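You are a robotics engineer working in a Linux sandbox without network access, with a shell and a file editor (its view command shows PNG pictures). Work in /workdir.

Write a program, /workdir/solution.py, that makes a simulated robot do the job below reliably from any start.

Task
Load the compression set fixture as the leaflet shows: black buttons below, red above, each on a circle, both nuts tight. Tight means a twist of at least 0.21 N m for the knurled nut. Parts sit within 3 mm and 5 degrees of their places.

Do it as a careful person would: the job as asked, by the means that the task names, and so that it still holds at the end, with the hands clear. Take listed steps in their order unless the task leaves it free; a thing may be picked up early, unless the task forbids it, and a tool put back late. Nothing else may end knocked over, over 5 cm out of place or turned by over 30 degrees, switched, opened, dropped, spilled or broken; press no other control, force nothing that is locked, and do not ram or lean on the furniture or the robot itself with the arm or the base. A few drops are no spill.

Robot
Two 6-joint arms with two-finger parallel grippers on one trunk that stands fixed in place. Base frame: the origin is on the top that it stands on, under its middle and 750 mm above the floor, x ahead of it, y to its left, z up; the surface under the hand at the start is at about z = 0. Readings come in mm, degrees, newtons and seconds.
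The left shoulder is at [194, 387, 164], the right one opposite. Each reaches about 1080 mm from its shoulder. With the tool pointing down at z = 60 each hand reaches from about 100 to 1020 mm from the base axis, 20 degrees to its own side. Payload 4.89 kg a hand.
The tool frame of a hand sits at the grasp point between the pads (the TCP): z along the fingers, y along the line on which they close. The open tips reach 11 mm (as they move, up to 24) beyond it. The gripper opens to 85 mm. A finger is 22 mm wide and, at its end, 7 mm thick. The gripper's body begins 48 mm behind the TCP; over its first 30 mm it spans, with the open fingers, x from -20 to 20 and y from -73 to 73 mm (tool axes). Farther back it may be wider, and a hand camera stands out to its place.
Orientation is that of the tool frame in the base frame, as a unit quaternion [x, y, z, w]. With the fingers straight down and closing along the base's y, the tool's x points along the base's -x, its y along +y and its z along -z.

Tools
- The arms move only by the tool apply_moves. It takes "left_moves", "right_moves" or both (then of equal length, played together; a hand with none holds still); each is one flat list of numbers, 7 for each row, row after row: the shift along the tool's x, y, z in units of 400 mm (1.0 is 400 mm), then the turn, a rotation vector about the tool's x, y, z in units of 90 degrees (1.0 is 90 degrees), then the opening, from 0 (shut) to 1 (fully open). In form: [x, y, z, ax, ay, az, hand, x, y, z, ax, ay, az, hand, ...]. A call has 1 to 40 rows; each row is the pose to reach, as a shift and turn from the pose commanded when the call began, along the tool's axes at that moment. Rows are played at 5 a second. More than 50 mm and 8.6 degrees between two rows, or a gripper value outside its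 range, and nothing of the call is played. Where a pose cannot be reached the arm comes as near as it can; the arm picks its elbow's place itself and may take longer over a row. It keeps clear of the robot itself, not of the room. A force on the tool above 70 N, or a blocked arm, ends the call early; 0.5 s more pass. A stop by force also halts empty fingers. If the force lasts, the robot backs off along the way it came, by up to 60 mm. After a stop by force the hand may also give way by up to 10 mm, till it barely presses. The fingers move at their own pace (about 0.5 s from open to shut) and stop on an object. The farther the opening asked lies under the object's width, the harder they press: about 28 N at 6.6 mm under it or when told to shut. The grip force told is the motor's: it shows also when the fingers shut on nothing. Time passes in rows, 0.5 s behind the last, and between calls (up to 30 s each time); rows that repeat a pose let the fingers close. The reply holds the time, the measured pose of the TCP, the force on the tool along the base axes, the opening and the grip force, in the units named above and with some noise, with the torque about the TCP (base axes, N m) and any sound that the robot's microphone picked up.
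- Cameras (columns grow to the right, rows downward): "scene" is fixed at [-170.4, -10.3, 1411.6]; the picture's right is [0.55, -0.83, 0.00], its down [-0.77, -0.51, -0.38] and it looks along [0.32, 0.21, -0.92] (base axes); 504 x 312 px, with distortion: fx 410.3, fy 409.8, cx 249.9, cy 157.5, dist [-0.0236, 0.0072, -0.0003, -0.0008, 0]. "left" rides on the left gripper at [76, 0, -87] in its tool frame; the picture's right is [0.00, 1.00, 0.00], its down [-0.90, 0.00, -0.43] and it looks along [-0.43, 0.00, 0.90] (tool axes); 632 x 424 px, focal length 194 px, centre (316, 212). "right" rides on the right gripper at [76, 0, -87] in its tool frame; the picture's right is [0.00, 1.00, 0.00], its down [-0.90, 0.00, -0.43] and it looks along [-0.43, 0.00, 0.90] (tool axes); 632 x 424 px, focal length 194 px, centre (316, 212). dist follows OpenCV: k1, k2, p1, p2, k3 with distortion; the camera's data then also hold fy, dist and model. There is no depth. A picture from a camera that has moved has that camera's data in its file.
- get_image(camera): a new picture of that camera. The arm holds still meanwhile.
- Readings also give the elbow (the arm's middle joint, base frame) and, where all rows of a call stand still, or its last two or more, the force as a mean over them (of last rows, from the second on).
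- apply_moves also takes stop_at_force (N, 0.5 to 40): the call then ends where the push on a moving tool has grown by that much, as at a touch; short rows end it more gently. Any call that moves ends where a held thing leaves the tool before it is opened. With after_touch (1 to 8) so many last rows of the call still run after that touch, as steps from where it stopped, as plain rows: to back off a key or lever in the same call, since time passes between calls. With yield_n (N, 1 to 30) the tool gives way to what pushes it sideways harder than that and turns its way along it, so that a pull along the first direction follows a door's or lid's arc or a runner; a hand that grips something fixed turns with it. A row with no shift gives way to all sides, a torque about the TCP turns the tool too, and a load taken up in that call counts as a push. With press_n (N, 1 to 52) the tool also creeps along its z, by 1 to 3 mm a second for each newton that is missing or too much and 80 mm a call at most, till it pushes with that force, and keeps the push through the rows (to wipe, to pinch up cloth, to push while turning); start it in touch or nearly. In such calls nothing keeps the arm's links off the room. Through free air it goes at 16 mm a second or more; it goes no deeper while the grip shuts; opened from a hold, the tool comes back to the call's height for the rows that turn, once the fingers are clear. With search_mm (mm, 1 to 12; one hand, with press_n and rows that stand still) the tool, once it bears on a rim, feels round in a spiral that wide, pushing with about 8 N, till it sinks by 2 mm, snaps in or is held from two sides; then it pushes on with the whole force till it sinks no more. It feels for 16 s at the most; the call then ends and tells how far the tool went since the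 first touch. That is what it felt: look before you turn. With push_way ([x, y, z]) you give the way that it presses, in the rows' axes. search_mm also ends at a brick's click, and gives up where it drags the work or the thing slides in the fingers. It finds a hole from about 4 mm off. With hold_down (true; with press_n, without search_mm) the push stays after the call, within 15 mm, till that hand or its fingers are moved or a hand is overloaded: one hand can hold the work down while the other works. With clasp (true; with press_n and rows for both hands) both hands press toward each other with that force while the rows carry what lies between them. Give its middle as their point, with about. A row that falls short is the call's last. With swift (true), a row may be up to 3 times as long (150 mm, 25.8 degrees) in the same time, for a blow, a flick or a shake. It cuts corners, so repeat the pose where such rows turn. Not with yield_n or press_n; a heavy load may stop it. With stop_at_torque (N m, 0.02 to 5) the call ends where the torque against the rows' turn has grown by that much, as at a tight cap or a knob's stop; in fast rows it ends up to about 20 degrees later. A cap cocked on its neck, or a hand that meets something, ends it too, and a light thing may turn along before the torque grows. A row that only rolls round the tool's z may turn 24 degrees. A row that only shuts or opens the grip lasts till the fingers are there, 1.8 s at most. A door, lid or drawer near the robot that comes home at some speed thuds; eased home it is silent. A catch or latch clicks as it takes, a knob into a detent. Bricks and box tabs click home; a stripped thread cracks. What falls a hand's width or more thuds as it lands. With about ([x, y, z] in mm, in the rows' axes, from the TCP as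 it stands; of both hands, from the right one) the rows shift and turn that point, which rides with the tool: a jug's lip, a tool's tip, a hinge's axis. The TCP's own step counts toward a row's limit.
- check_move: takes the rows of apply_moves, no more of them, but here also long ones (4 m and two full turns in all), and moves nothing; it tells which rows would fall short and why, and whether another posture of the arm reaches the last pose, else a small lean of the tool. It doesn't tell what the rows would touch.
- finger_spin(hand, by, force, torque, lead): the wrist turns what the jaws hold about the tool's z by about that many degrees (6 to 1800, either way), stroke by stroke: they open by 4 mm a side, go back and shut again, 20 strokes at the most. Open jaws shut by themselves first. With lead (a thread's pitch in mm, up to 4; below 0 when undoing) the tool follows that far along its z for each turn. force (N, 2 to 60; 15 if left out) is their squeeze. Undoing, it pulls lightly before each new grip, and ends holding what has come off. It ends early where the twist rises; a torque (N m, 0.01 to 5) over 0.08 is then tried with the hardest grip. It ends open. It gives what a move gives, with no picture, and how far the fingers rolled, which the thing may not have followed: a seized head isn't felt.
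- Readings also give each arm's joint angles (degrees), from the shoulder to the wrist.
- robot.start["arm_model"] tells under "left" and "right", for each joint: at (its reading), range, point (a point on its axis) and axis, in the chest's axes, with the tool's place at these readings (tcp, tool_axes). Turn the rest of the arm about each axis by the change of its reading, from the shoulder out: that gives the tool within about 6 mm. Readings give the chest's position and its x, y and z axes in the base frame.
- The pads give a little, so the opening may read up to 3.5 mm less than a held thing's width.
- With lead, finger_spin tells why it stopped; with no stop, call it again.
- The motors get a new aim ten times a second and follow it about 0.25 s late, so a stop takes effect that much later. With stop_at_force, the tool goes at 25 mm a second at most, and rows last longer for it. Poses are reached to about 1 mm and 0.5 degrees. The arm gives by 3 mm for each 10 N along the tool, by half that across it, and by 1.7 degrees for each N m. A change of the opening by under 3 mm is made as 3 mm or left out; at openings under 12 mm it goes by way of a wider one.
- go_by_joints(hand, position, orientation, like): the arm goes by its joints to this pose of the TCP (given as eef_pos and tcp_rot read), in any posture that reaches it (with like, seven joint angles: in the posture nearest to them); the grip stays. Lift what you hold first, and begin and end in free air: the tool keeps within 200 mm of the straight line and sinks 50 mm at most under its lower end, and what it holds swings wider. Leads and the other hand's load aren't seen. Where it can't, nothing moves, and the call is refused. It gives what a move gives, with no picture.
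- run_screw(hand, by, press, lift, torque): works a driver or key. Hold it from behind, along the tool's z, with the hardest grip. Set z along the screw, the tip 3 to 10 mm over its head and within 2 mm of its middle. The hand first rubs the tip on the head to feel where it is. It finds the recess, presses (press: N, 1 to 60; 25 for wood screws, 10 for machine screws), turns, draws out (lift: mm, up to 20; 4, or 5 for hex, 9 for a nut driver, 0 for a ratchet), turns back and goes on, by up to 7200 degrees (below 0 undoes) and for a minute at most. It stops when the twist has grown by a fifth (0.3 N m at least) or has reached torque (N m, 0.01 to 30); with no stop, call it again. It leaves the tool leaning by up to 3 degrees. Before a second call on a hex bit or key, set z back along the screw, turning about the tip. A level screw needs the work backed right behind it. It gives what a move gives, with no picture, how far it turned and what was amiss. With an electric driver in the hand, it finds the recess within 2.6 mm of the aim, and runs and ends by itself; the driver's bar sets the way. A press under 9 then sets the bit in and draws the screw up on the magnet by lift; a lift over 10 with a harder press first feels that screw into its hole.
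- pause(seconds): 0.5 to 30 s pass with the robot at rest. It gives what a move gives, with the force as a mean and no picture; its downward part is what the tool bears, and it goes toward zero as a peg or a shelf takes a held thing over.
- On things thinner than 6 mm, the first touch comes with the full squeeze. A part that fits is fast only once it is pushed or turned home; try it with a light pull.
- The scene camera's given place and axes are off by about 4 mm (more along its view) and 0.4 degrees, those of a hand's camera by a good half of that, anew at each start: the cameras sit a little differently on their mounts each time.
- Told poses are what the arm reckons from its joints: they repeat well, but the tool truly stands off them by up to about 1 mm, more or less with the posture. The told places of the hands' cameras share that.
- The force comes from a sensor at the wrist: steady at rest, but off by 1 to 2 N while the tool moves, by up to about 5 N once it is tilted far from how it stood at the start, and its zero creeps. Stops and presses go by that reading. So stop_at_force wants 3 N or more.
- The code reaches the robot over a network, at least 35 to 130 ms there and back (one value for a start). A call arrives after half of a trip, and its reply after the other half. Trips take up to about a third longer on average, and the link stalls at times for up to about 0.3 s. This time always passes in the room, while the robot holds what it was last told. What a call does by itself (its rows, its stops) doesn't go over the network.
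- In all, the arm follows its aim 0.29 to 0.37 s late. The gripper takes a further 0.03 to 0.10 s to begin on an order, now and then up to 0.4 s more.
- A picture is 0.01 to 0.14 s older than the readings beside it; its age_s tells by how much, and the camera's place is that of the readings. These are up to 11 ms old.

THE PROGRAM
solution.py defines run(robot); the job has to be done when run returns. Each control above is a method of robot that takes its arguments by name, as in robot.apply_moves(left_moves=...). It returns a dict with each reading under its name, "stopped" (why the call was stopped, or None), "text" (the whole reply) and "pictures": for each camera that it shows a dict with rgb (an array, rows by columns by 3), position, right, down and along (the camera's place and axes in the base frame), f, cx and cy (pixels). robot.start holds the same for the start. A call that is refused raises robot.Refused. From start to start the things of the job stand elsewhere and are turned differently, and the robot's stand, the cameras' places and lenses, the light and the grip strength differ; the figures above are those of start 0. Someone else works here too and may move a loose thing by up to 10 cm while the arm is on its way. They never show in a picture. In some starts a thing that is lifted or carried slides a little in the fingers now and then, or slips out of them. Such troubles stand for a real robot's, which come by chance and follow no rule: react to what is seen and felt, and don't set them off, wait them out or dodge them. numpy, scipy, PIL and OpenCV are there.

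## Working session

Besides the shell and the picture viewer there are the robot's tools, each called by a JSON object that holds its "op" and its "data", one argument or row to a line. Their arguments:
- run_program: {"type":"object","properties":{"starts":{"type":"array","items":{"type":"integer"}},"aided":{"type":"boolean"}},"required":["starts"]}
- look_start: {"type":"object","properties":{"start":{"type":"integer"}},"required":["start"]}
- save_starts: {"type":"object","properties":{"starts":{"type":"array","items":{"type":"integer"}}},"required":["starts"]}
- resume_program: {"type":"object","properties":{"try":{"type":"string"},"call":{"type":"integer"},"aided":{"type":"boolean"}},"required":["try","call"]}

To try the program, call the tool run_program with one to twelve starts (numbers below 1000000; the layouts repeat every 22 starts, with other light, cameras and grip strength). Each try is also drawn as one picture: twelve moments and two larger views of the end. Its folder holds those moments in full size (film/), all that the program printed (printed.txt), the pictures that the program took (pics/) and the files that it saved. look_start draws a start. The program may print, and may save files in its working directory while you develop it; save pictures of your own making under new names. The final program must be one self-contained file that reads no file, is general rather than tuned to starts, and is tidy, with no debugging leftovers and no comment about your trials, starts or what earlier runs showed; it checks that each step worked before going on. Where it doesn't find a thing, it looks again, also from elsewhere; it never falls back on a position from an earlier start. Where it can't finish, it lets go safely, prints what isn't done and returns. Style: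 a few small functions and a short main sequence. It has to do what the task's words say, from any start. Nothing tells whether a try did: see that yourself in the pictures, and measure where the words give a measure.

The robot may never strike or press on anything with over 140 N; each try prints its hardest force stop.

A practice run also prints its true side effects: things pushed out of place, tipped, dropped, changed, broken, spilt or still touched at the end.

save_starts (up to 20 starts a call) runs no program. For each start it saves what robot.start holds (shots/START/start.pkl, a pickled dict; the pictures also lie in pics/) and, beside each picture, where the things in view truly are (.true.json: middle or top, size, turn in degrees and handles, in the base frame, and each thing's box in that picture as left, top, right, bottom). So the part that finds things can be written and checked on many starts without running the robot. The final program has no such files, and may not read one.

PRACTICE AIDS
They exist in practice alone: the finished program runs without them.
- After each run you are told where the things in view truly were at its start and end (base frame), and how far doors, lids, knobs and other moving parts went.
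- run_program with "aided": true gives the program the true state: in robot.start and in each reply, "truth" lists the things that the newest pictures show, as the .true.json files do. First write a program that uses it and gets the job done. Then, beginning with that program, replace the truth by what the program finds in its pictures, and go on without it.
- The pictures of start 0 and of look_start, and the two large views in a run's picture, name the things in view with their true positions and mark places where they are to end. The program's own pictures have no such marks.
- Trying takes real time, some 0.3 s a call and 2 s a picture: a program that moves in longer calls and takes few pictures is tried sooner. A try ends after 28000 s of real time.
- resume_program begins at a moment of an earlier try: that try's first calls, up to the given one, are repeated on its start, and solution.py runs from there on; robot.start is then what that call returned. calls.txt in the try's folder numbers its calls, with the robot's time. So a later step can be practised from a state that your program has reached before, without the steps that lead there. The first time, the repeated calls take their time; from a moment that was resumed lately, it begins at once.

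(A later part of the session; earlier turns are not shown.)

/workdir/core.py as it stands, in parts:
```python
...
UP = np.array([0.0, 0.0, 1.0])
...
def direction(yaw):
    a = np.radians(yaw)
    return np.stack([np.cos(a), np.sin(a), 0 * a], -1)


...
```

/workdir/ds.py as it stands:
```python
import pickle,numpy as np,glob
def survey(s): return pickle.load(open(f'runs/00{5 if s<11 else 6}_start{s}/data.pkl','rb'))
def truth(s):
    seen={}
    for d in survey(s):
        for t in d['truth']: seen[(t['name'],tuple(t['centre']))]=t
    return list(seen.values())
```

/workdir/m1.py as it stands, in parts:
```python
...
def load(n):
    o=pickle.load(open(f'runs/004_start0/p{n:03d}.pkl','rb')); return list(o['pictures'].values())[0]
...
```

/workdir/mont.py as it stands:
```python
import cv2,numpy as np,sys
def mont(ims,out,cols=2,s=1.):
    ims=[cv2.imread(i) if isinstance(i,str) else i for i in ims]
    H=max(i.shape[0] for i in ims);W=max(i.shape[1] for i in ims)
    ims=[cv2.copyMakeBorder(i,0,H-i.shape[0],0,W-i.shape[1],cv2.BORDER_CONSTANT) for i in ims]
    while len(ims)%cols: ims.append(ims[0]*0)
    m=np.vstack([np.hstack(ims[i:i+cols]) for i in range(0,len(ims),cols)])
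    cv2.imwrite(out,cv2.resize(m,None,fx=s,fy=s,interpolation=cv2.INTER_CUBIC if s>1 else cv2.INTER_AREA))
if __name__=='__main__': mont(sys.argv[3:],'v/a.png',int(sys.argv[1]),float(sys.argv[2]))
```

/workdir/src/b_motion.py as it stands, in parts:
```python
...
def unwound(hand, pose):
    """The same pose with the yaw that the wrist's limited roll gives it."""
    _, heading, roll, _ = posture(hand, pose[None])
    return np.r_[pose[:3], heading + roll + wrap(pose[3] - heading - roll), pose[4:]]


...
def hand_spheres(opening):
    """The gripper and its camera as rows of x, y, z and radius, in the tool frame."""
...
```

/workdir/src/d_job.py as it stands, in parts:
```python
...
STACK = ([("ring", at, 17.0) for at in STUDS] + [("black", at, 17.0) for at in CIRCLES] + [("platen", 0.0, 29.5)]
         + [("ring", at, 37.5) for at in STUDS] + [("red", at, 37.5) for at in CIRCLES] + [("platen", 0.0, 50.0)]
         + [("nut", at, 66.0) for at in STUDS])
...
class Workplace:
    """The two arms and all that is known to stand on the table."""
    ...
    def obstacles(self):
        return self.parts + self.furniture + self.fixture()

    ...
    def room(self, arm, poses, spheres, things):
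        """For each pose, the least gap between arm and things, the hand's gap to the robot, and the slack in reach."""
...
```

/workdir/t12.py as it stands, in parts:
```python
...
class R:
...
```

```bash
cd /workdir && sed -n 360,680p src/d_job.py
```

```text
    if place.lacks(step[0]):
        search(place, step[0])
    arm, pose, part, off_centre, direct = choose_grip(place, step)
    part, lean = look_closely(place, arm, part), lean_of(pose)
    yaw = pose[3] + wrap(part.yaw - pose[3], 180) if part.kind == "platen" else pose[3]
    on_rest = part.kind == "platen" and part.foot[2] > HEIGHT["rest"] - 3
    pose = grasp_pose(part.moved(off_centre), yaw, lean, tips=-5 if on_rest and direct else 1.5)
    if hover(place, arm, [pose]) is None:
        raise Trouble(f"a {part.kind} cannot be reached")
    place.parts.remove(part)
    reach_down(arm, pose)
    arm.grip(part)
    if off_centre.any():
        draw_out(place, arm)
        raise Trouble("a platen lies too near the robot to be lifted")
    arm.go(backed_off(pose, LOOK_DISTANCE))
    return arm, lean


# ---------------------------------------------------------------- placing

PECKS = np.vstack([np.zeros((3, 3)), 1.2 * direction(np.arange(0, 360, 60)), 2.4 * direction(np.arange(0, 360, 40))])


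def pose_for(arm, seat, pose):
    """The pose near the given one that stands the held part on the seat."""
    yaw = bearing((tool_axes(pose) @ arm.held_axes)[:, 0])
    yaw += wrap(seat.yaw - yaw, 180) if seat.kind == "platen" else 0
    axes = turn(yaw * UP) @ arm.held_axes.T
    return pose_of(arm.hand, seat.foot - axes @ arm.held_foot, axes)


def pecks(arm, pose):
    """Lowers the held part on a stud's end again and again, round about the pose; yields how far it sank."""
    height = SLIDE
    for offset in PECKS:
        arm.go(shifted(pose, offset + height * UP))
        for _ in range(2):
            if not arm.go(shifted(pose, offset - 6 * UP), step=1, stop_at_force=6):
                break
        sunk = pose[2] - arm.pose[2]
        height = max(-sunk, 0) + 3
        yield sunk


def lower(arm, pose):
    """Lowers the held part till it rests on something, at about the pose."""
    arm.go(shifted(pose, SLIDE * UP), step=4, stop_at_force=8)
    for _ in range(3):
        if not arm.go(shifted(pose, -4 * UP), step=1.5, stop_at_force=5):
            raise Trouble(f"a {arm.held.kind} found nothing to rest on")
        if arm.pose[2] < pose[2] + 1.5:
            return
    if arm.pose[2] > pose[2] + SLIDE + 3:
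        raise Trouble(f"a {arm.held.kind} does not go down")


def set_down(arm, pose):
    arm.go(shifted(pose, (SLIDE + 10) * UP))
    lower(arm, pose)


def thread_on(arm, seat, pose):
    """Feels the held ring or platen on to the studs and lowers it."""
    if not any(sunk > 3.5 for sunk in pecks(arm, shifted(pose, (HEIGHT["stud"] - seat.foot[2]) * UP))):
        raise Trouble(f"a {seat.kind} does not go on its stud")
    lower(arm, np.r_[arm.pose[:2], pose[2:]])


def stroke_angle(place, arm, nut, pose):
    """How far the hand can turn the nut in one stroke from the pose."""
    _, planned = best_stroke(stances(place, arm, nut, lean_of(pose)), pose)
    for angle in STROKES[STROKES <= planned][::-1]:
        path = screwing(pose, nut.foot, angle)
        if all(map(arm.can_follow, with_margin([*path, backed_off(path[-1], LOOK_DISTANCE)]))):
            return int(angle)
    place.tries[arm, lean_of(pose)] += 5
    raise Trouble("there is no room to turn a nut")


def start_nut(place, arm, seat, pose):
    """Turns the held nut on its stud under light pressure, till it holds against a pull."""
    angle = stroke_angle(place, arm, seat, pose)
    for _ in pecks(arm, shifted(pose, (HEIGHT["stud"] - seat.foot[2]) * UP)):
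        arm.play(screwing(arm.pose, arm.foot_of_held(), angle), press_n=4, push_way=(-UP @ arm.axes).tolist())
        if arm.go(shifted(arm.pose, 8 * UP), step=1, stop_at_force=9):
            return
    raise Trouble("a nut does not take its thread")


def withdraw(arm):
    arm.release()
    arm.go(backed_off(arm.pose, np.clip(170 - arm.pose[2], 0, LOOK_DISTANCE)))


def hover_at_seat(place, arm, step, lean):
    seat = place.seat(step)
    poses = [pose_for(arm, seat, pose) for _, pose in seat_stances(place, arm, seat, lean)]
    pose = hover(place, arm, poses, rise_over(seat))
    if pose is None:
        place.tries[arm, lean] += 5
        raise Trouble(f"the seat of a {seat.kind} cannot be reached")
    return pose


def inspect(place, arm, steps):
    """Looks at the fixture anew; those of the steps' buttons that it does not see on their circles are missing."""
    buttons, fixture_seen = dict.fromkeys(steps), False
    for view in views_of(place, arm, place.deck().top):
        fixture_seen = see_fixture(place, view) or fixture_seen
        buttons = {step: seen or fit_round(view, step[0], place.seat(step).foot) for step, seen in buttons.items()}
        if fixture_seen and all(buttons.values()):
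            break
    for step, seen in buttons.items():
        if not seen or flat(seen.foot - place.seat(step).foot) > 2:
            place.loaded.remove(step)
            raise Trouble(f"a {step[0]} button is off its circle")


def deliver(place, step, arm, lean):
    """Puts the held part on its seat, as the fixture now stands, and checks that it sits there."""
    kind = step[0]
    hover_at_seat(place, arm, step, lean)
    any(see_fixture(place, view) for view in islice(views_of(place, arm, place.deck().top), 3 if kind == "platen" else 7))
    pose, seat = hover_at_seat(place, arm, step, lean), place.seat(step)
    if kind in BUTTONS:
        set_down(arm, pose)
    elif kind == "nut":
        start_nut(place, arm, seat, pose)
    else:
        see_held_platen(arm)
        thread_on(arm, seat, pose_for(arm, seat, pose))
    withdraw(arm)
    place.loaded.append(step)
    inspect(place, arm, [step for step in place.loaded if step[0] == kind and kind in BUTTONS])


def free_spots(place, kind):
    """Places on the table, between the arms, with room for a part and the fingers; score is that room."""
    cells = TABLE[::5, ::5].reshape(-1, 3)
    cells = cells[(flat(cells - ARM_FOOT["left"]) > 275) & (flat(cells - ARM_FOOT["right"]) < 880)
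                  & (abs(cells[:, 0] - 290) < 140) & (cells[:, 1] > -40)]
    for yaw in range(0, 180, 15) if kind == "platen" else [0]:
        spine = np.linspace(-1, 1, 9)[:, None, None] * direction(yaw) * (LENGTH.get(kind, WIDTH[kind]) - WIDTH[kind] / 2) / 2
        rooms = place.distance(cells + spine + UP, place.obstacles()).min(0) - WIDTH[kind] / 2
        yield from (Thing(kind, cell, yaw, room) for cell, room in zip(cells, rooms) if room > 12)


def set_aside(place, arm):
    """Puts the held part where the other arm reaches it too, or else back where it was."""
    part, lean = arm.held, lean_of(arm.pose)
    tips_clear = part.kind != "platen" or arm.held_foot[2] > fingertip(arm.gap)
    spots = sorted(free_spots(place, part.kind), key=lambda spot: flat(spot.foot - arm.pose[:3]) / 20 - min(spot.score, 45))
    shared = (spot for spot in spots[:80] if tips_clear and stances(place, place.other(arm), spot, UPRIGHT)
              and stances(place, arm, spot, lean))
    for spot in chain(islice(shared, 8), [part]):
        poses = [pose_for(arm, spot, pose) for _, pose in stances(place, arm, spot, lean)[:3]]
        pose = hover(place, arm, poses, rise=SLIDE + 10)
        if pose is not None:
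            see_held_platen(arm)
            set_down(arm, pose_for(arm, spot, pose))
            withdraw(arm)
            place.parts.append(spot)
            return
    raise Trouble(f"there is no free spot for a {part.kind}")


def regroup(place):
    """After a step that failed: lifts the hand clear, empties it and takes a fresh look."""
    arm = place.working_arm()
    if arm.held and not arm.go(shifted(arm.pose, max(125 - arm.pose[2], 0) * UP), step=5, stop_at_force=25):
        set_aside(place, arm)
    else:
        withdraw(arm)
    notice(place, arm.look())


def persist(place, work, *arguments):
    """Does a piece of work, beginning it anew after a mishap or to change the grip."""
    place.tries.clear()
    for tries_left in reversed(range(8)):
        try:
            return work(place, *arguments)
        except Trouble:
            if not tries_left or place.bumps > 1:
                raise
        try:
            regroup(place)
        except Trouble:
            regroup(place)


def load_next(place):
    step = place.missing()[0]
    deliver(place, step, *fetch(place, step))


# ---------------------------------------------------------------- tightening

TIGHT, FIRM = 0.22, 0.28  # twists in N m: what counts as tight, and what is aimed at


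def hover_at_nut(place, nut):
    """Brings a hand before a nut on its stud; gives the arm, its pose for a grip and how far it may turn."""
    plans = [(ways, arm) for arm in place.arms for lean in LEANS if (ways := seat_stances(place, arm, nut, lean))]
    for ways, arm in sorted(plans, key=lambda plan: plan[0][0][0]):
        arm.opening = WIDTH["nut"] + JAW_PLAY
        pose = hover(place, arm, [pose for _, pose in ways[:8]])
        if pose is not None:
            place.tries[arm, lean_of(pose)] += 1
            nut.foot = (fit_round(arm.look(), "nut", nut.foot) or nut).foot
            pose = grasp_pose(nut, pose[3], lean_of(pose), tips=5)
            return arm, pose, stroke_angle(place, arm, nut, pose)
    raise Trouble("a nut cannot be reached")


def feel(arm, pose):
    """The height at which the shut fingertips meet something, at about the pose."""
    opening, arm.opening = arm.opening, 0
    arm.go(shifted(pose, 14 * UP))
    touched = [arm.go(shifted(pose, -6 * UP), step=step, stop_at_force=5) for step in (2.5, 1)]
    height = tip_corner(arm.pose)[2]
    arm.go(shifted(pose, 20 * UP))
    arm.set_jaws(opening)
    if not touched[-1]:
        raise Trouble("the fingers found nothing to touch")
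    return height


def feel_platen(place, arm, nut, pose):
    """Feels the upper platen's height beside a nut, with the hand turned as for the pose, and comes back."""
    middle = place.deck().top
    spots = [Thing("nut", middle + share * (nut.foot - middle) * [1, 1, 0], nut.yaw) for share in (0.5, 0.35, 0)]
    touches = [on_tips(spot.foot, free) for spot in spots for _, free in stances(place, arm, spot, lean_of(pose))]
    touch = hover(place, arm, sorted(touches, key=lambda touch: abs(touch[3] - pose[3]) // 10)[:8])
    if touch is not None:
        height = feel(arm, touch)
        if hover(place, arm, [pose]) is not None:
            return height
    place.tries[arm, lean_of(pose)] += 5
    raise Trouble("the upper platen cannot be reached")


def turn_nut(arm, nut, pose, by, stroke):
    reach_down(arm, pose)
    for angle in np.diff(np.r_[0:by:stroke, by]):
        path = screwing(pose, nut.foot, angle)
        arm.stroke(path)
        pose[2] = path[-1, 2]
    arm.go(backed_off(pose, 35))


def run_down(place, nut, gap_left):
    """Turns a nut down till the fingertips feel that it stands gap_left above the platen."""
    arm, pose, stroke = hover_at_nut(place, nut)
    platen, seated = feel_platen(place, arm, nut, pose), place.deck().top[2]
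    for _ in range(9):
        gap = feel(arm, on_tips(np.r_[nut.foot[:2], seated + HEIGHT["nut"]], pose)) - HEIGHT["nut"] - platen
        nut.foot[2] = seated + gap
        if gap < gap_left + 0.08:
            return withdraw(arm)
        by = (0.75 * (gap - gap_left) + 0.05) / PITCH * 360
        turn_nut(arm, nut, grasp_pose(nut, pose[3], lean_of(pose), tips=5), by, stroke)
    raise Trouble("a nut does not run down its thread")


def nip_up(place, nut):
    """Turns a nut on by a little, in steps at which the twist is read, and tells whether it is tight."""
    arm, pose, _ = hover_at_nut(place, nut)
    reach_down(arm, pose)
    at_rest, highest = arm.twist, 0
    arm.set_jaws(WIDTH["nut"] - SQUEEZE)
    for turned in range(3, STROKES[0] + 1, 3):
        arm.go(screwing(arm.pose, nut.foot, 3)[-1])
        highest = max(highest, arm.twist - at_rest)
        if highest > FIRM or highest < TIGHT and turned >= 30:
            break
    withdraw(arm)
    return highest > TIGHT


def tighten(place):
    """Levels the nuts first and then works them by turns, as buttons creep out from under a slanting platen."""
    nuts = [place.seat(step) for step in STACK[:-3:-1]]
    for nut, gap_left in zip(nuts, (0.16, 0.1)):
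        persist(place, run_down, nut, gap_left)
    tight = [False]
    for nut in nuts * 7:
        tight.append(persist(place, nip_up, nut))
        if all(tight[-2:]):
            return
    raise Trouble("the nuts do not come tight")


# ---------------------------------------------------------------- the job

def stand_back(place):
    """Sets down whatever is still held and takes the hands away."""
    arm = place.working_arm()
    if arm.held:
        arm.go(np.r_[arm.pose[:2], 15, arm.pose[3:]], step=3, stop_at_force=6)
    withdraw(arm)
    if not park(place, arm):
        travel(place, arm, shifted(arm.pose, [40, 0, 100]))


def run(robot):
    place = Workplace(robot)
    try:
        survey(place)
        for arm in reversed(place.arms):
            calibrate(place, arm)
        while place.missing():
            persist(place, load_next)
        tighten(place)
    except (Trouble, robot.Refused) as trouble:
        print(f"Not finished, with {len(place.loaded)} of {len(STACK)} parts on the fixture: {trouble}.")
    with suppress(Trouble, robot.Refused):
        stand_back(place)
```

```bash
cd /workdir && for s in 39 41; do echo == $s; awk '/> nip_up/{on=1} on' runs/025_start$s/log.txt | cut -c1-190 | head -70; done; cat runs/025_start39/printed.txt | tail -5
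```

```text
== 39
> nip_up  nut[320.14 433.62  57.87]y83.5
  > hover  right list8
    #609 t1179 r7  [334.7, 422.6, 163.7] [143.6 -12.2  -0.1] F [1.2, -2.5, -1.1] T [0.34, 0.17, -0.02] w 42.8 0.1
  < hover [321.59 432.54  84.62 143.55 -12.     0.  ]
  #610 pic 98 ([311.0, 358.0, 34.0], -96.0) ([303.0, 283.0, 67.0], 16.0) ([319.0, 434.0, 67.0], 166.0)
  > stroke_angle  right nut[320.42 433.31  57.87]y83.5 [321.87 432.24  88.12 143.55 -12.     0.  ] -> 135
  #615 t1181 r4  [326.9, 428.6, 113.1] [143.6 -12.2  -0.1] F [1.4, -2.2, -0.7] T [0.34, 0.18, -0.02] w 42.8 0.0
  #616 t1183 r8 {'stop_at_force': 8} [321.3, 432.5, 88.3] [143.6 -11.7  -0.2] F [1.7, -1.8, -1.1] T [0.26, 0.25, 0.0] w 42.8 0.0
  #617 t1185 r4  [321.3, 432.5, 88.4] [143.7 -11.7  -0.2] F [2.0, -1.5, -1.1] T [0.14, 0.38, 0.07] w 31.6 39.5
  #618 t1186 r3  [321.3, 432.4, 88.4] [141.  -11.7  -0.3] F [1.3, -1.2, 0.6] T [0.03, 0.29, 0.2] w 31.6 38.7
  #619 t1188 r3  [321.2, 432.3, 88.4] [137.9 -11.6  -0.2] F [0.9, -2.7, 0.3] T [0.29, 0.18, 0.25] w 31.6 39.6
  #620 t1189 r3  [321.1, 432.2, 88.4] [135.4 -11.8  -0.3] F [1.2, -1.5, -0.5] T [0.36, 0.05, 0.39] w 31.6 39.1
  #621 t1191 r4  [321.1, 432.2, 88.4] [134.4 -11.8  -0.2] F [0.9, -1.5, -1.0] T [0.23, 0.13, -0.02] w 42.8 0.1
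  #622 t1192 r4  [332.8, 421.0, 166.6] [134.4 -11.8  -0.2] F [1.0, -2.4, -1.3] T [0.38, 0.14, -0.03] w 42.8 0.0
< nip_up True
SNAP t1192 [311. 358.] -41,1 0,0 40,0 -39,1 1,1 41,1 n67@158 n67@16
> nip_up  nut[303.82 282.8   58.13]y83.5
  > hover  right list8
    #624 t1195 r7  [304.3, 282.6, 163.1] [143.8   0.1   0.1] F [1.3, -1.2, -0.5] T [0.15, 0.19, -0.01] w 42.8 0.0
  < hover [303.82 282.8   83.11 143.55   0.     0.  ]
  #625 pic 99 ([311.0, 358.0, 34.0], -96.0) ([303.0, 283.0, 67.0], 16.0) ([319.0, 434.0, 67.0], 158.0)
  > stroke_angle  right nut[303.53 282.73  58.13]y83.5 [303.53 282.73  86.61 143.55   0.     0.  ] -> 150
  #630 t1197 r4  [303.6, 282.7, 112.7] [143.3   0.    0. ] F [0.6, -1.6, 0.3] T [0.22, 0.08, -0.01] w 42.8 0.0
  #631 t1199 r8 {'stop_at_force': 8} [303.1, 282.5, 86.9] [143.7   0.    0. ] F [0.8, -1.5, -0.2] T [0.2, 0.11, -0.02] w 42.8 0.0
  #632 t1201 r4  [303.3, 282.6, 87.2] [143.9   0.    0. ] F [1.2, -1.6, 0.0] T [0.4, 0.0, 0.03] w 31.6 39.2
  #633 t1202 r3  [303.3, 282.6, 87.2] [141.   0.   0.] F [0.4, -1.6, -0.2] T [0.42, -0.13, 0.16] w 31.6 39.1
  #634 t1203 r3  [303.3, 282.6, 87.2] [137.9   0.    0. ] F [1.0, -0.5, 0.6] T [-0.1, 0.22, 0.14] w 31.6 38.9
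  #635 t1205 r3  [303.3, 282.6, 87.2] [135.2   0.    0. ] F [0.8, -1.4, -0.6] T [0.3, 0.06, 0.16] w 31.6 39.1
  #636 t1206 r3  [303.3, 282.6, 87.2] [132.2   0.    0. ] F [1.2, -1.4, -0.5] T [0.12, 0.16, 0.23] w 31.6 39.1
  #637 t1207 r3  [303.3, 282.6, 87.1] [129.1   0.    0. ] F [1.1, -2.3, 1.3] T [0.14, 0.23, 0.23] w 31.6 38.7
  #638 t1209 r3  [303.3, 282.6, 87.1] [126.1   0.1  -0.1] F [0.5, -1.2, -0.5] T [0.33, -0.06, 0.2] w 31.6 39.7
  #639 t1210 r3  [303.3, 282.6, 87.1] [123.3  -0.1  -0.1] F [0.6, -1.6, -0.2] T [0.23, 0.02, 0.2] w 31.6 39.3
  #640 t1211 r3  [303.3, 282.6, 87.1] [120.   -0.1  -0.1] F [0.3, -1.0, 0.4] T [0.07, 0.16, 0.27] w 31.6 39.3
  #641 t1213 r4  [303.3, 282.6, 87.1] [119.5   0.1  -0.1] F [0.5, -1.1, 0.0] T [0.15, 0.07, -0.02] w 42.8 0.2
  #642 t1215 r4  [303.4, 282.6, 166.4] [119.5   0.1  -0.1] F [1.1, 0.0, -0.9] T [0.0, 0.15, -0.04] w 42.8 0.0
< nip_up True
SNAP t1215 [311. 358.] -41,1 0,0 40,0 -39,1 1,1 41,1 n67@158 n67@-7
> stand_back 
  #643 t1216 r4  [303.4, 282.6, 166.4] [119.5   0.1  -0.1] F [1.1, -0.6, -1.1] T [0.07, 0.16, -0.04] w 53.6 0.1
  #644 t1218 r3  [303.4, 282.7, 170.5] [119.5   0.1  -0.1] F [1.6, -1.3, -1.3] T [0.17, 0.23, -0.02] w 53.6 0.1
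  > park  right
    #646 t1223 r22  [439.6, -285.7, 398.0] [0.2 0.5 0.1] F [0.9, -0.5, 0.1] T [0.08, 0.12, -0.02] w 53.6 0.1
  < park True
< stand_back None
SNAP t1223 [311. 358.] -41,1 0,0 40,0 -39,1 1,1 41,1 n67@158 n67@-7
== 41
> nip_up  nut[289.95 421.09  58.08]y89.6
  > hover  left list8
    #612 t1160 l21  [290.4, 421.0, 162.7] [-165.3   -0.1    0.2] F [-0.1, 0.4, 0.1] T [-0.07, -0.01, 0.0] w 42.9 0.2
  < hover [289.95 421.09  83.05 194.65   0.     0.  ]
  #613 pic 94 ([289.0, 345.0, 34.0], -90.0) ([289.0, 421.0, 66.0], 169.0) ([288.0, 269.0, 67.0], -117.0)
  > stroke_angle  left nut[289.33 421.17  58.08]y89.6 [289.33 421.17  86.55 194.65   0.     0.  ] -> 105
  #618 t1162 l4  [289.0, 420.9, 112.6] [-165.3    0.2   -0.1] F [0.3, 0.4, 0.6] T [-0.06, 0.04, 0.0] w 42.9 0.1
  #619 t1164 l8 {'stop_at_force': 8} [289.6, 421.6, 86.4] [-165.3    0.2    0. ] F [-0.7, 0.5, 0.4] T [-0.09, -0.1, 0.01] w 42.9 0.0
  #620 t1166 l4  [290.0, 421.3, 86.5] [-165.4   -0.1    0.2] F [2.2, -1.6, 0.6] T [-0.28, -0.13, 0.12] w 31.8 35.4
  #621 t1167 l3  [289.6, 421.2, 86.5] [-168.3   -0.1    0.3] F [2.2, -2.3, 0.6] T [-0.34, -0.05, 0.02] w 31.4 34.8
  #622 t1168 l3  [289.3, 421.1, 86.5] [-171.5   -0.4    0.1] F [1.7, -2.9, 0.7] T [-0.08, 0.08, 0.03] w 31.1 33.9
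  #623 t1170 l3  [289.7, 421.1, 86.6] [-174.4    0.     0. ] F [3.7, -2.7, 0.8] T [-0.02, 0.07, 0.14] w 31.1 32.3
  #624 t1171 l3  [289.5, 421.0, 86.5] [-176.8   -0.1    0.1] F [1.9, -2.2, 0.8] T [-0.23, -0.1, 0.35] w 30.7 32.6
  #625 t1172 l4  [289.4, 421.4, 86.4] [-177.3   -0.1    0.1] F [0.2, 1.4, 0.7] T [-0.22, 0.02, 0.01] w 42.5 0.1
  #626 t1174 l4  [289.9, 421.7, 166.3] [-177.3   -0.1    0.1] F [0.1, 0.6, -0.2] T [-0.1, 0.02, 0.0] w 42.5 0.1
< nip_up True
SNAP t1174 [289. 345.] -40,0 -0,-1 -40,0 0,0 39,-1 n66@169 n67@-117
> nip_up  nut[289.14 269.07  58.04]y89.6
  > hover  left list8
    #628 t1178 l17  [288.7, 268.8, 162.5] [89.4 -0.2  0.1] F [0.1, 0.6, 0.6] T [-0.09, 0.02, 0.0] w 42.5 0.0
  < hover [289.14 269.07  83.01  89.65   0.     0.  ]
  #629 pic 95 ([289.0, 345.0, 34.0], -90.0) ([289.0, 421.0, 66.0], 169.0) ([288.0, 269.0, 67.0], -117.0)
  > stroke_angle  left nut[288.31 269.04  58.04]y89.6 [288.31 269.04  86.51  89.65   0.     0.  ] -> 150
  #634 t1180 l4  [287.9, 269.1, 112.4] [89.9 -0.  -0.2] F [-0.1, 0.5, 0.5] T [-0.08, 0.0, 0.01] w 42.5 0.0
  #635 t1182 l8 {'stop_at_force': 8} [288.2, 269.2, 86.4] [89.4 -0.  -0.2] F [0.0, 1.1, 0.8] T [-0.18, 0.0, 0.01] w 42.5 0.1
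  #636 t1184 l4  [288.1, 269.2, 86.6] [89.4  0.   0. ] F [0.4, 1.0, 0.8] T [-0.17, 0.16, 0.03] w 31.8 35.2
  #637 t1186 l3  [288.1, 269.2, 86.6] [86.9  0.   0. ] F [0.7, 0.8, 0.7] T [-0.13, 0.03, 0.17] w 31.4 35.5
  #638 t1187 l3  [288.2, 269.2, 86.6] [83.7  0.   0. ] F [-0.6, 0.6, 1.7] T [-0.08, -0.11, 0.05] w 31.4 33.6
  #639 t1188 l3  [288.2, 269.2, 86.6] [80.5  0.   0. ] F [-0.4, 0.6, 0.2] T [-0.08, -0.19, -0.02] w 31.1 32.6
  #640 t1189 l3  [288.2, 269.2, 86.6] [77.9  0.   0. ] F [0.1, 1.1, 0.0] T [-0.18, -0.06, 0.25] w 30.7 32.7
  #641 t1191 l3  [288.2, 269.2, 86.6] [74.8  0.   0.2] F [-1.1, 0.8, 0.8] T [-0.14, -0.2, 0.1] w 30.7 32.4
  #642 t1192 l3  [288.2, 269.1, 86.6] [71.8 -0.1  0.1] F [0.3, 0.2, 1.0] T [-0.14, 0.13, 0.15] w 30.7 32.6
  #643 t1193 l3  [288.3, 269.1, 86.5] [68.8  0.   0.2] F [-2.5, 0.5, 4.5] T [-0.11, -0.17, 0.2] w 30.7 32.5
  #644 t1194 l3  [288.3, 269.1, 86.5] [66.  -0.1  0.2] F [-2.2, 1.0, 3.1] T [-0.24, -0.19, 0.22] w 30.7 32.7
  #645 t1196 l3  [288.3, 269.1, 86.5] [62.8 -0.1  0.2] F [1.8, 0.2, 1.2] T [-0.02, 0.15, 0.12] w 30.7 33.2
  #646 t1197 l3  [288.3, 269.0, 86.5] [59.9 -0.1  0.2] F [-0.7, 0.7, 2.5] T [-0.11, 0.0, 0.24] w 31.1 33.1
  #647 t1198 l3  [288.3, 269.0, 86.5] [56.9 -0.1  0.2] F [-2.5, 1.3, 2.8] T [-0.27, -0.2, 0.31] w 31.1 32.2
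  #648 t1200 l4  [288.3, 269.0, 86.5] [56.3 -0.1  0.2] F [0.0, 0.9, 0.4] T [-0.14, 0.0, 0.02] w 42.5 0.1
  #649 t1202 l4  [288.5, 269.0, 166.4] [56.3 -0.1  0.2] F [-0.2, 0.8, 0.3] T [-0.13, -0.02, 0.0] w 42.5 0.1
< nip_up True
SNAP t1202 [289. 345.] -40,0 -0,-1 -40,0 0,0 40,-1 n66@169 n67@-137
> stand_back 
  #650 t1203 l4  [288.5, 269.0, 166.3] [56.3 -0.1  0.2] F [0.0, 0.7, 0.1] T [-0.1, 0.0, 0.0] w 53.3 0.1
  #651 t1204 l3  [288.3, 269.0, 170.3] [56.3 -0.1  0.2] F [0.6, 0.5, 0.5] T [-0.09, 0.08, 0.0] w 53.3 0.1
  > park  left
    #653 t1210 l21  [208.0, 777.6, 312.3] [116.7   0.3   0.2] F [-0.2, 0.8, 0.6] T [-0.12, -0.03, 0.01] w 53.3 0.0
    #654 t1214 l20  [-351.1, 669.8, 429.2] [164.7  -0.2  -0.1] F [0.6, 0.9, 0.5] T [-0.15, 0.1, 0.01] w 53.3 0.1
  < park True
< stand_back None
SNAP t1214 [289. 345.] -40,0 -0,-1 -40,0 0,0 40,-1 n66@169 n67@-137
loaded 14 sim 1223s calls 646 pics 100 real 1792s
```

```bash
cd /workdir && ls runs/025_start39 runs/025_start39/film && ls runs/025_start39/pics | wc -l
python3 -c "
from PIL import Image; import glob
for f in sorted(glob.glob('runs/025_start39/film/*'))+glob.glob('runs/025_start39/*.png'): print(f, Image.open(f).size)"
```

```text
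runs/025_start39:
calls.txt
film
film.png
log.txt
pics
pics.pkl
printed.txt
solution.py

runs/025_start39/film:
00_0s.png
01_36s.png
02_83s.png
03_142s.png
04_201s.png
05_282s.png
06_398s.png
07_559s.png
08_725s.png
09_906s.png
10_1067s.png
11_1223s.png
206
runs/025_start39/film/00_0s.png (640, 400)
runs/025_start39/film/01_36s.png (640, 400)
runs/025_start39/film/02_83s.png (640, 400)
runs/025_start39/film/03_142s.png (640, 400)
runs/025_start39/film/04_201s.png (640, 400)
runs/025_start39/film/05_282s.png (640, 400)
runs/025_start39/film/06_398s.png (640, 400)
runs/025_start39/film/07_559s.png (640, 400)
runs/025_start39/film/08_725s.png (640, 400)
runs/025_start39/film/09_906s.png (640, 400)
runs/025_start39/film/10_1067s.png (640, 400)
runs/025_start39/film/11_1223s.png (640, 400)
runs/025_start39/film.png (1280, 1000)
```

View /workdir/runs/025_start39/film.png

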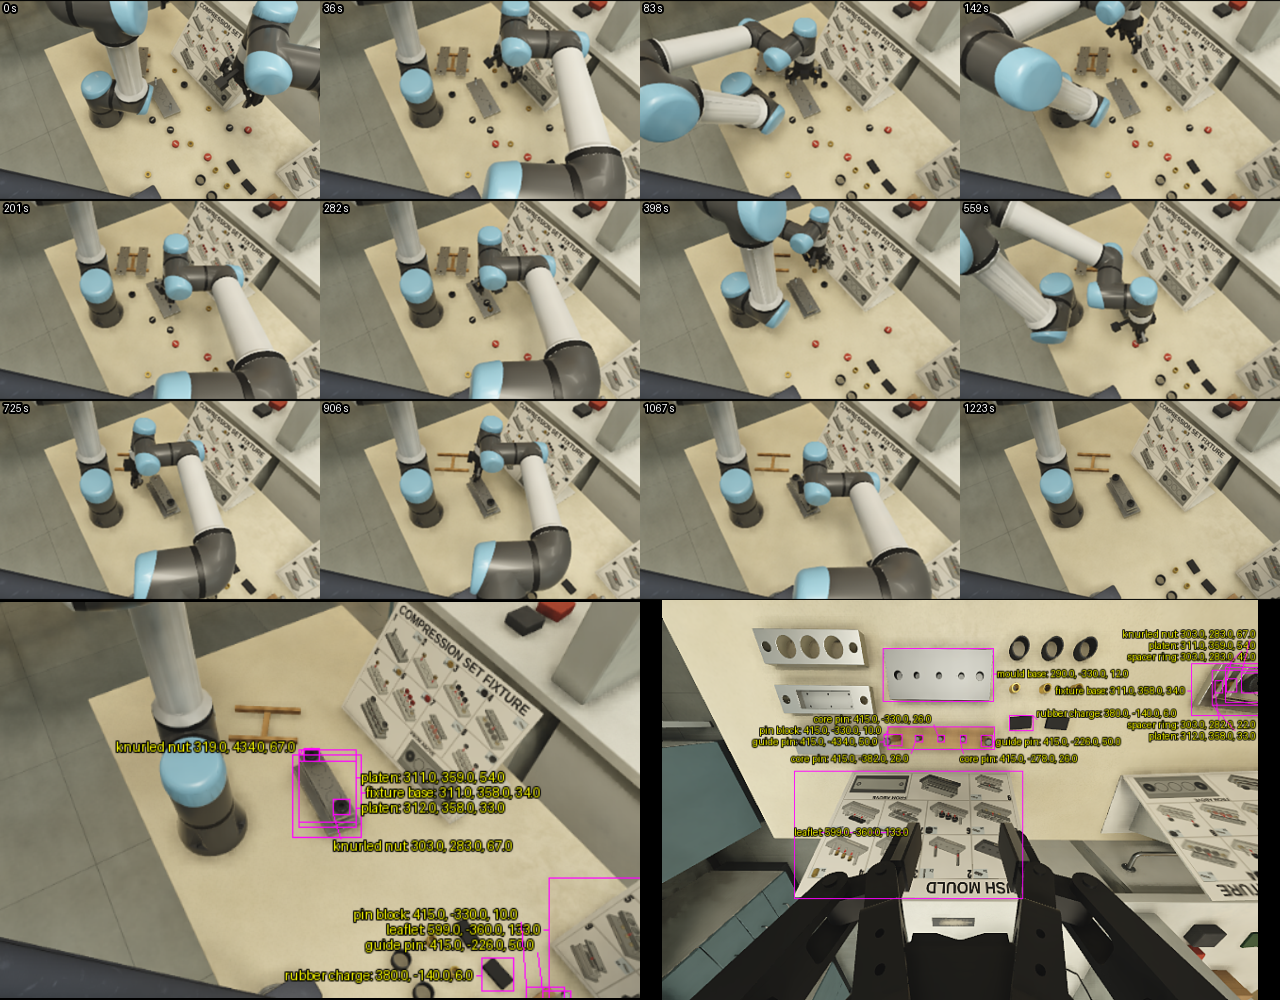

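```bash
cd /workdir && ls -d runs/02* && cat rp.py ed.py && grep -n "pic " runs/024*/log.txt | tail -8 && cat exp_c.py | head -60
```

```text
runs/020_start52
runs/021_start52
runs/022_start52
runs/023_start52
runs/024_start52
runs/025_start39
runs/025_start41
import pickle,cv2,sys,glob,numpy as np
from mont import mont
def pics(run):
    d=glob.glob(f'runs/*{run}*' if 'start' not in run else f'runs/{run}')[0]
    P=pickle.load(open(d+'/pics.pkl','rb'))
    for p in P: p['pic']['rgb']=cv2.imdecode(p['pic']['rgb'],1)
    return P
if __name__=='__main__':
    # rp.py RUN crop|full cols scale idx...
    P=pics(sys.argv[1]); ims=[]
    for i in map(int,sys.argv[5:]):
        im=P[i]['pic']['rgb'][...,::-1]
        im=(im[140:320,216:416] if sys.argv[2]=='crop' else im).copy()
        cv2.putText(im,str(i),(3,12),0,0.4,(0,0,255)); ims.append(im)
    mont(ims,'v/a.png',int(sys.argv[3]),float(sys.argv[4]))
def recal(run):
    """pictures of a run with mount/base redone by the present code; p['view'], p['B']"""
    import core
    P=pics(run); M={};B={}
    for h in('left','right'):
        C=[p for p in P if p['hand']==h and 'calibrate' in [n for n,_ in p['stack']]]
        r=C and core.adjust_camera([core.View(p['pic'],p['pose'][:3],p['gap'],np.zeros(6)) for p in C],core.Thing(**C[0]['base']))
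        M[h],B[h]=r if r else (np.zeros(6),None)
    for p in P:
        p['mount']=M[p['hand']]; p['B']=B[p['hand']]; p['names']=[n for n,_ in p['stack']]
    return P
def view(p):
    import core
    return core.View(p['pic'],p['pose'][:3],p['gap'],p['mount'])
A,B,C,D,Z=['src/'+n+'.py' for n in('a_vision','b_motion','c_arm','d_job','z_dev')]
def sub(f,a,b):
    s=open(f).read(); assert s.count(a)==1,(f,a,s.count(a)); open(f,'w').write(s.replace(a,b))
def fn(f,name,new):
    """replace a top-level function"""
    import re
    s=open(f).read(); m=re.search(r'^def %s\(.*?\n(?=\n\n\S|\Z)'%name,s,re.S|re.M); assert m,name
    open(f,'w').write(s[:m.start()]+new.strip('\n')+'\n'+s[m.end():])
1:#1 pic 0 ([138.0, 193.0, 34.0], 13.0) ([64.0, 176.0, 67.0], 30.0) ([212.0, 210.0, 67.0], 57.0)
4:#5 pic 1 ([138.0, 193.0, 34.0], 13.0) ([64.0, 176.0, 67.0], 30.0) ([212.0, 210.0, 67.0], 57.0)


def run(robot):
    place = rebuild(robot, []); arm = place.arms[1]; arm.opening = 85
    for p in ([158, 108, 72, 103, -55, 0], [165, 85, 72, 103, -60, 0], [180, 100, 80, 110, -45, 0]):
        if travel(place, arm, np.array(p, float)):
            arm.look(); n = sum('button' in t['name'] and flat(np.array(t['centre']) - place.base.foot) < 70 for t in robot.truth); print(n)
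            if n == 6: break
    else: return
    arm.opening = 43; snap(place, 'start')
    minus, plus = sorted([place.seat(s) for s in STACK[-2:]], key=lambda n: n.foot[0])
    def yaw(nut): return [t['yaw'] for t in robot.truth if 'nut' in t['name'] and flat(np.array(t['centre']) - nut.foot) < 20][0]
    def to(nut, goal, work=False):
        nut.foot[2] = 57.6
        pose = grasp_pose(nut, 163 if nut is minus else 148, (0, 0), tips=5); pose[3] -= 30
        hover(place, arm, [pose]); reach_down(arm, pose); arm.set_jaws(24)
        for _ in range(2):
            by = wrap(yaw(nut) - goal)
            if abs(by) > 4: arm.play(screwing(arm.pose, nut.foot, by))
        snap(place, f'to {goal} T {arm.twist}')
        if work:
            robot.pause(seconds=8); snap(place, 'hold')
            arm.play(screwing(arm.pose, nut.foot, 90, 2)); snap(place, 'slip')
        withdraw(arm)
    to(minus, -70); to(plus, -12); to(minus, -86, True)
    to(minus, -55); to(plus, -50, True)
    to(minus, -25); to(plus, -75, True)
```

```bash
cd /workdir && python3 rp.py 024 full 1 1.6 0
```

```text
(no output)
```

View /workdir/v/a.png

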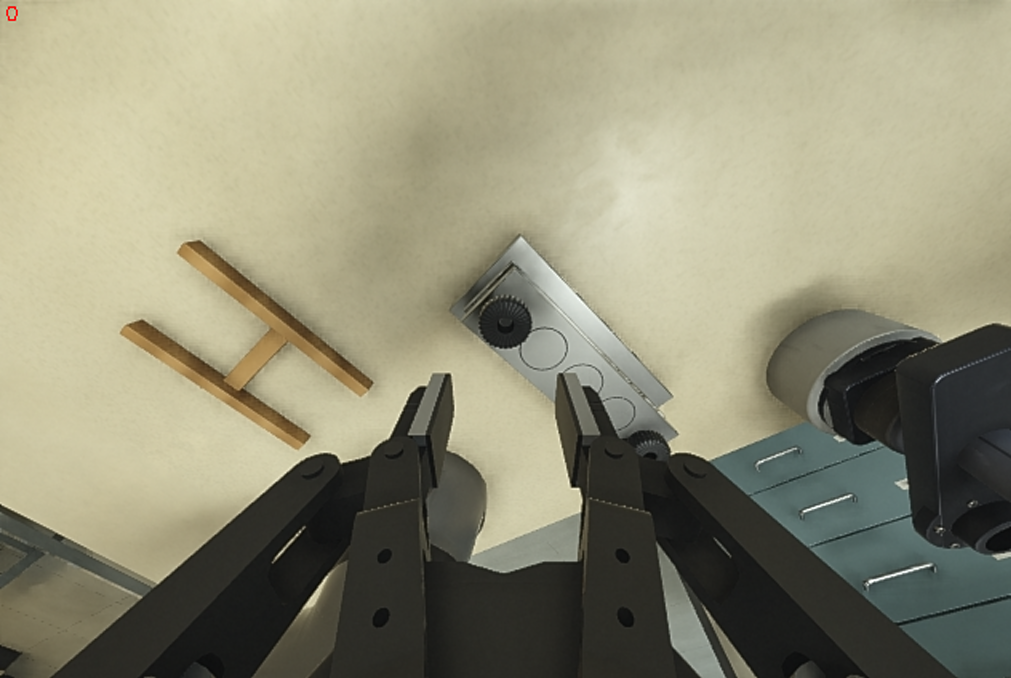

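```bash
cd /workdir && python3 rp.py 024 crop 1 4 1; head -8 runs/024_start52/log.txt | cut -c1-220; cat exp_head2.py
```

```text
#1 pic 0 ([138.0, 193.0, 34.0], 13.0) ([64.0, 176.0, 67.0], 30.0) ([212.0, 210.0, 67.0], 57.0)
#2 t1057 r4  [211.2, 211.6, 164.1] [147.6   0.    0.1] F [-0.9, -0.1, 0.2] T [0.02, -0.15, 0.0] w 42.4 0.0
#4 t1061 r16  [158.3, 107.8, 71.5] [103.3 -55.   -0.2] F [0.3, 1.3, -1.8] T [0.09, 0.05, 0.12] w 85.3 0.0
#5 pic 1 ([138.0, 193.0, 34.0], 13.0) ([64.0, 176.0, 67.0], 30.0) ([212.0, 210.0, 67.0], 57.0)
> hover  right ([ 63.95 175.9   86.07 133.     0.     0.  ])
  #7 t1064 r14  [64.0, 175.2, 166.3] [133.2  -0.3  -0. ] F [0.1, 0.4, 0.0] T [-0.05, -0.03, -0.01] w 43.5 0.0
< hover [ 63.95 175.9   86.07 133.     0.     0.  ]
#8 t1066 r4  [64.5, 175.4, 112.3] [133.2   0.2  -0.1] F [-0.7, 0.2, 0.7] T [-0.02, -0.11, 0.0] w 43.5 0.1


def rebuild(robot, lookouts):
    place = Workplace(robot); place.loaded = list(STACK); place.furniture = []
    for arm in place.arms:
        arm.parked = np.abs(arm.pose[:3] - PARK[arm.hand][:3]).max() < 10
    arm = place.working_arm(); arm.opening = 43
    arm.look(); arm.set_jaws(43); T = robot.truth; b = [t for t in T if t['name'] == 'fixture base'][0]
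    place.base = Thing("base", np.r_[b['centre'][:2], 0.0], b['yaw'])
    if direction(place.base.yaw) @ from_nearer_foot(place.base) > 0: place.base.yaw += 180
    if lookouts:
        for view in views_from(place, place.other(arm), lookouts):
            if sum('button' in t['name'] and flat(np.array(t['centre']) - place.base.foot) < 70 for t in robot.truth) == 6: break
    snap(place, 'start')
    return place


def snap(place, label=''):
    T = place.arms[0].robot.truth; b = [x for x in T if x['name'] == 'fixture base']
    if not b: return print(label, 'base unseen')
    c = np.array(b[0]['centre']); R = turn(b[0]['yaw'] * UP).T; o = []
    for x in T:
        q = R @ (np.array(x['centre']) - c); k = x['name'].split()[-1][0]
        if k in 'bn' and x is not b[0] and abs(q[0]) < 100 and abs(q[1]) < 40: o.append((k, x['centre'][2] > 33, round(q[0]), f"{q[0]:.0f},{q[1]:.0f}@{x['yaw']:.0f}" if k == 'b' else f"n{x['centre'][2]:.0f}@{x['yaw']:.0f}"))
    print(f"t{place.arms[0].robot.t:.0f}", ' '.join(x[3] for x in sorted(o)), label)


_persist = persist
def persist(place, work, *a):
    r = _persist(place, work, *a); snap(place, f'{work.__name__} {a[0].foot.round(1)} {r}'); return r
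```

View /workdir/v/a.png

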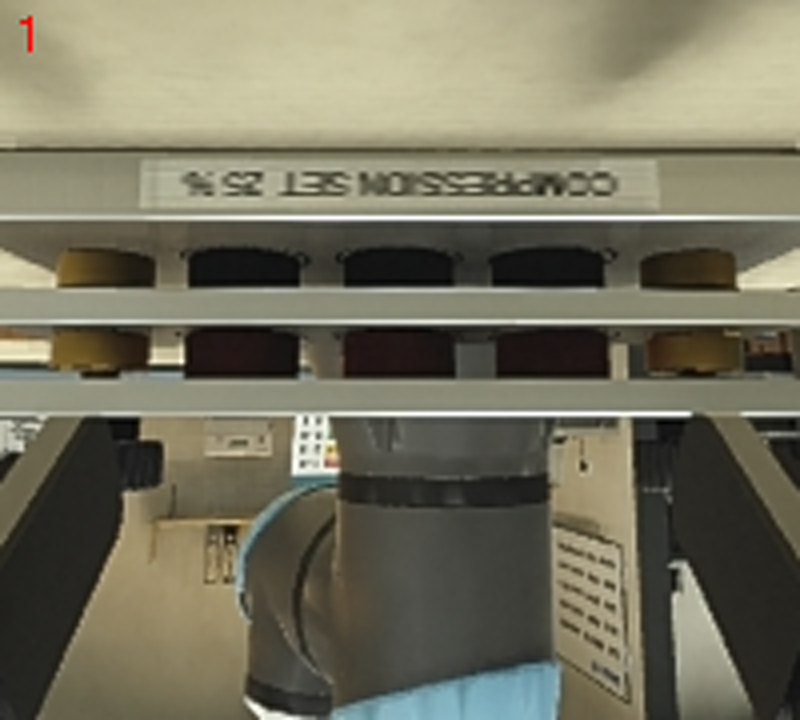

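```bash
cd /workdir && cat t12.py t13.py; ls -la places.pkl
```

```text
# offline: survey on stored pictures + planning per layout
import core,time,sys,pickle
from core import *
from ds import *
np.set_printoptions(suppress=True,precision=1,linewidth=200)
class R:
    start={f'{h}_{k}':v for h,p in(('left',[282,761,304]),('right',[470,59,279])) for k,v in(('eef_pos',p),('tcp_rot',[0,1,0,0]),('opening',85),('ft_torque',[0,0,0]))}
def build(s):
    place=Workplace(R()); V=[View(d['pic'],np.array(d['pos'],float),85,np.zeros(6)) for d in survey_(s)]
    core.views_of_table=lambda p,c: V if c==(0,0,0,0) else print('   extra round') or []
    core.survey(place); return place
import ds; survey_=ds.survey
if __name__=='__main__':
  out={}
  for s in range(22):
    t=time.time(); place=build(s); T=truth(s)
    err=[min(flat(p.foot-x['centre']) for x in T) for p in place.parts+[place.base]]
    print(s,f'{time.time()-t:.1f}s',{k:len(place.loose(k)) for k in('ring','black','red','nut','platen')},'maxerr',round(max(err),1),'platen z',[round(p.foot[2],1) for p in place.loose('platen')],'base yaw',round(place.base.yaw))
    out[s]=(place.base,place.parts,place.furniture,place.clutter)
  pickle.dump(out,open('places.pkl','wb'))
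# offline planning table per layout
from t12 import *
PL=pickle.load(open('places.pkl','rb'))
for s in map(int,sys.argv[1:] or range(22)):
    place=Workplace(R()); place.base,place.parts,place.furniture,place.clutter=PL[s]
    for a in place.arms: a.parked=False
    out=[];t=time.time()
    for step in STACK:
        best=list(grips(place,step))
        if not best: out.append(step[0]+':NONE')
        else:
            c,poses,arm,part,off,direct=min(best,key=lambda x:x[0]); place.parts.remove(part); out.append(f"{arm.hand[0]}{int(poses[0][4]) or ''}{'DRAG' if off.any() else '' if direct else 'RELAY'}:{c:.0f}")
        place.loaded.append(step)
    sp=[min([(round(w[0][0]),a.hand[0]+str(l[0]),int(best_stroke(stances(place,a,n,l),w[0][1])[1])) for a in place.arms for l in LEANS for w in [seat_stances(place,a,n,l)] if w] or [None]) for at in STUDS for n in [place.seat(("nut",at,58))]]
    print(s,' '.join(out),sp,f'{time.time()-t:.0f}s',flush=True)
-rw-r--r-- 1 agent agent 19417764 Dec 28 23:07 places.pkl
```

```bash
cd /workdir && cat > t20.py <<'E'
# offline: which side views are free per layout
from t12 import *
PL=pickle.load(open('places.pkl','rb'))
for s in range(22):
    place=Workplace(R()); place.base,place.parts,place.furniture,place.clutter=PL[s]; place.parts=[]; place.loaded=list(STACK)
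    out=[]
    for pitch,back,z in((-48,75,85),(-56,60,85)):
      o=[]
      for arm in place.arms:
        offs=np.array([90,-90,65,-65,115,-115,45,-45,135,-135])
        poses=np.array([unwound(arm.hand,np.r_[place.base.foot-back*direction(y)+z*UP,y,pitch,0]) for y in place.base.yaw+offs])
        g,t,sl=place.room(arm,poses,hand_spheres(85),place.obstacles())
        o.append(arm.hand[0]+':'+','.join(f'{f}' for f,a,b,c in zip(offs,g,t,sl) if min(a-5,b-10,c)>0))
      out.append(' '.join(o))
    print(s,place.base.foot[:2].round(),round(place.base.yaw),' | '.join(out))
E
python3 t20.py
```

```text
0 [289. 244.] 90 l:-65 r:-90,65,-65 | l:-65 r:-90,65,-65
1 [212. 368.] 109 l: r:65 | l: r:65
2 [291. 246.] 90 l:-65 r:90,-90,65,-65 | l: r:-90,65,-65
3 [292. 347.] 90 l:65 r:65,-65 | l: r:65,-65
4 [287. 344.] 90 l: r:-65 | l: r:-65
5 [335. 340.] 89 l: r:-65 | l: r:-65
6 [309. 326.] 145 l:90,-90,-65,115 r:-90,-65,-115 | l:-90,-65,115 r:-90,-65,-115
7 [307. 402.] -155 l:-90,-65,-115 r:-90,-65,-115 | l:-90,-65,-115 r:-90,-65,-115
8 [135. 192.] -167 l:-90 r:-90,-65 | l: r:-90,-65
9 [293. 196.] 93 l:-65,115 r:90,-90,65,-65,115,-115 | l:-65,115 r:-90,65,-65,-115
10 [290. 247.] 90 l:-65 r:90,-90,65,-65 | l: r:-90,65,-65
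11 [250. 276.] 191 l:-90,-65,-115 r:-90,-65,-115 | l:-90,-65,-115 r:-90,-65,-115
12 [152.  71.] 88 l:90,115 r:90,65,115,-115 | l:90,115 r:90,65,115,-115
13 [295. 372.] 105 l: r:65,-65 | l: r:-65
14 [292. 345.] 90 l: r:-65 | l: r:-65
15 [244. 205.] 96 l:-65,115 r:90,-90,65,-65,115,-115 | l:-65,115 r:90,-90,65,-65,115,-115
16 [287. 241.] 90 l:-65 r:90,-90,65,-65 | l:-65 r:-90,65,-65
17 [306. 357.] 84 l:65 r:65,-65 | l:65 r:65,-65
18 [290. 345.] 90 l:65 r:65,-65 | l: r:65,-65
19 [289. 343.] 90 l:65 r:65,-65 | l: r:65,-65
20 [290. 345.] 90 l:65 r:65,-65 | l: r:65,-65
21 [291. 243.] 90 l:-65 r:90,-90,65,-65 | l:-65 r:90,-90,65,-65
```

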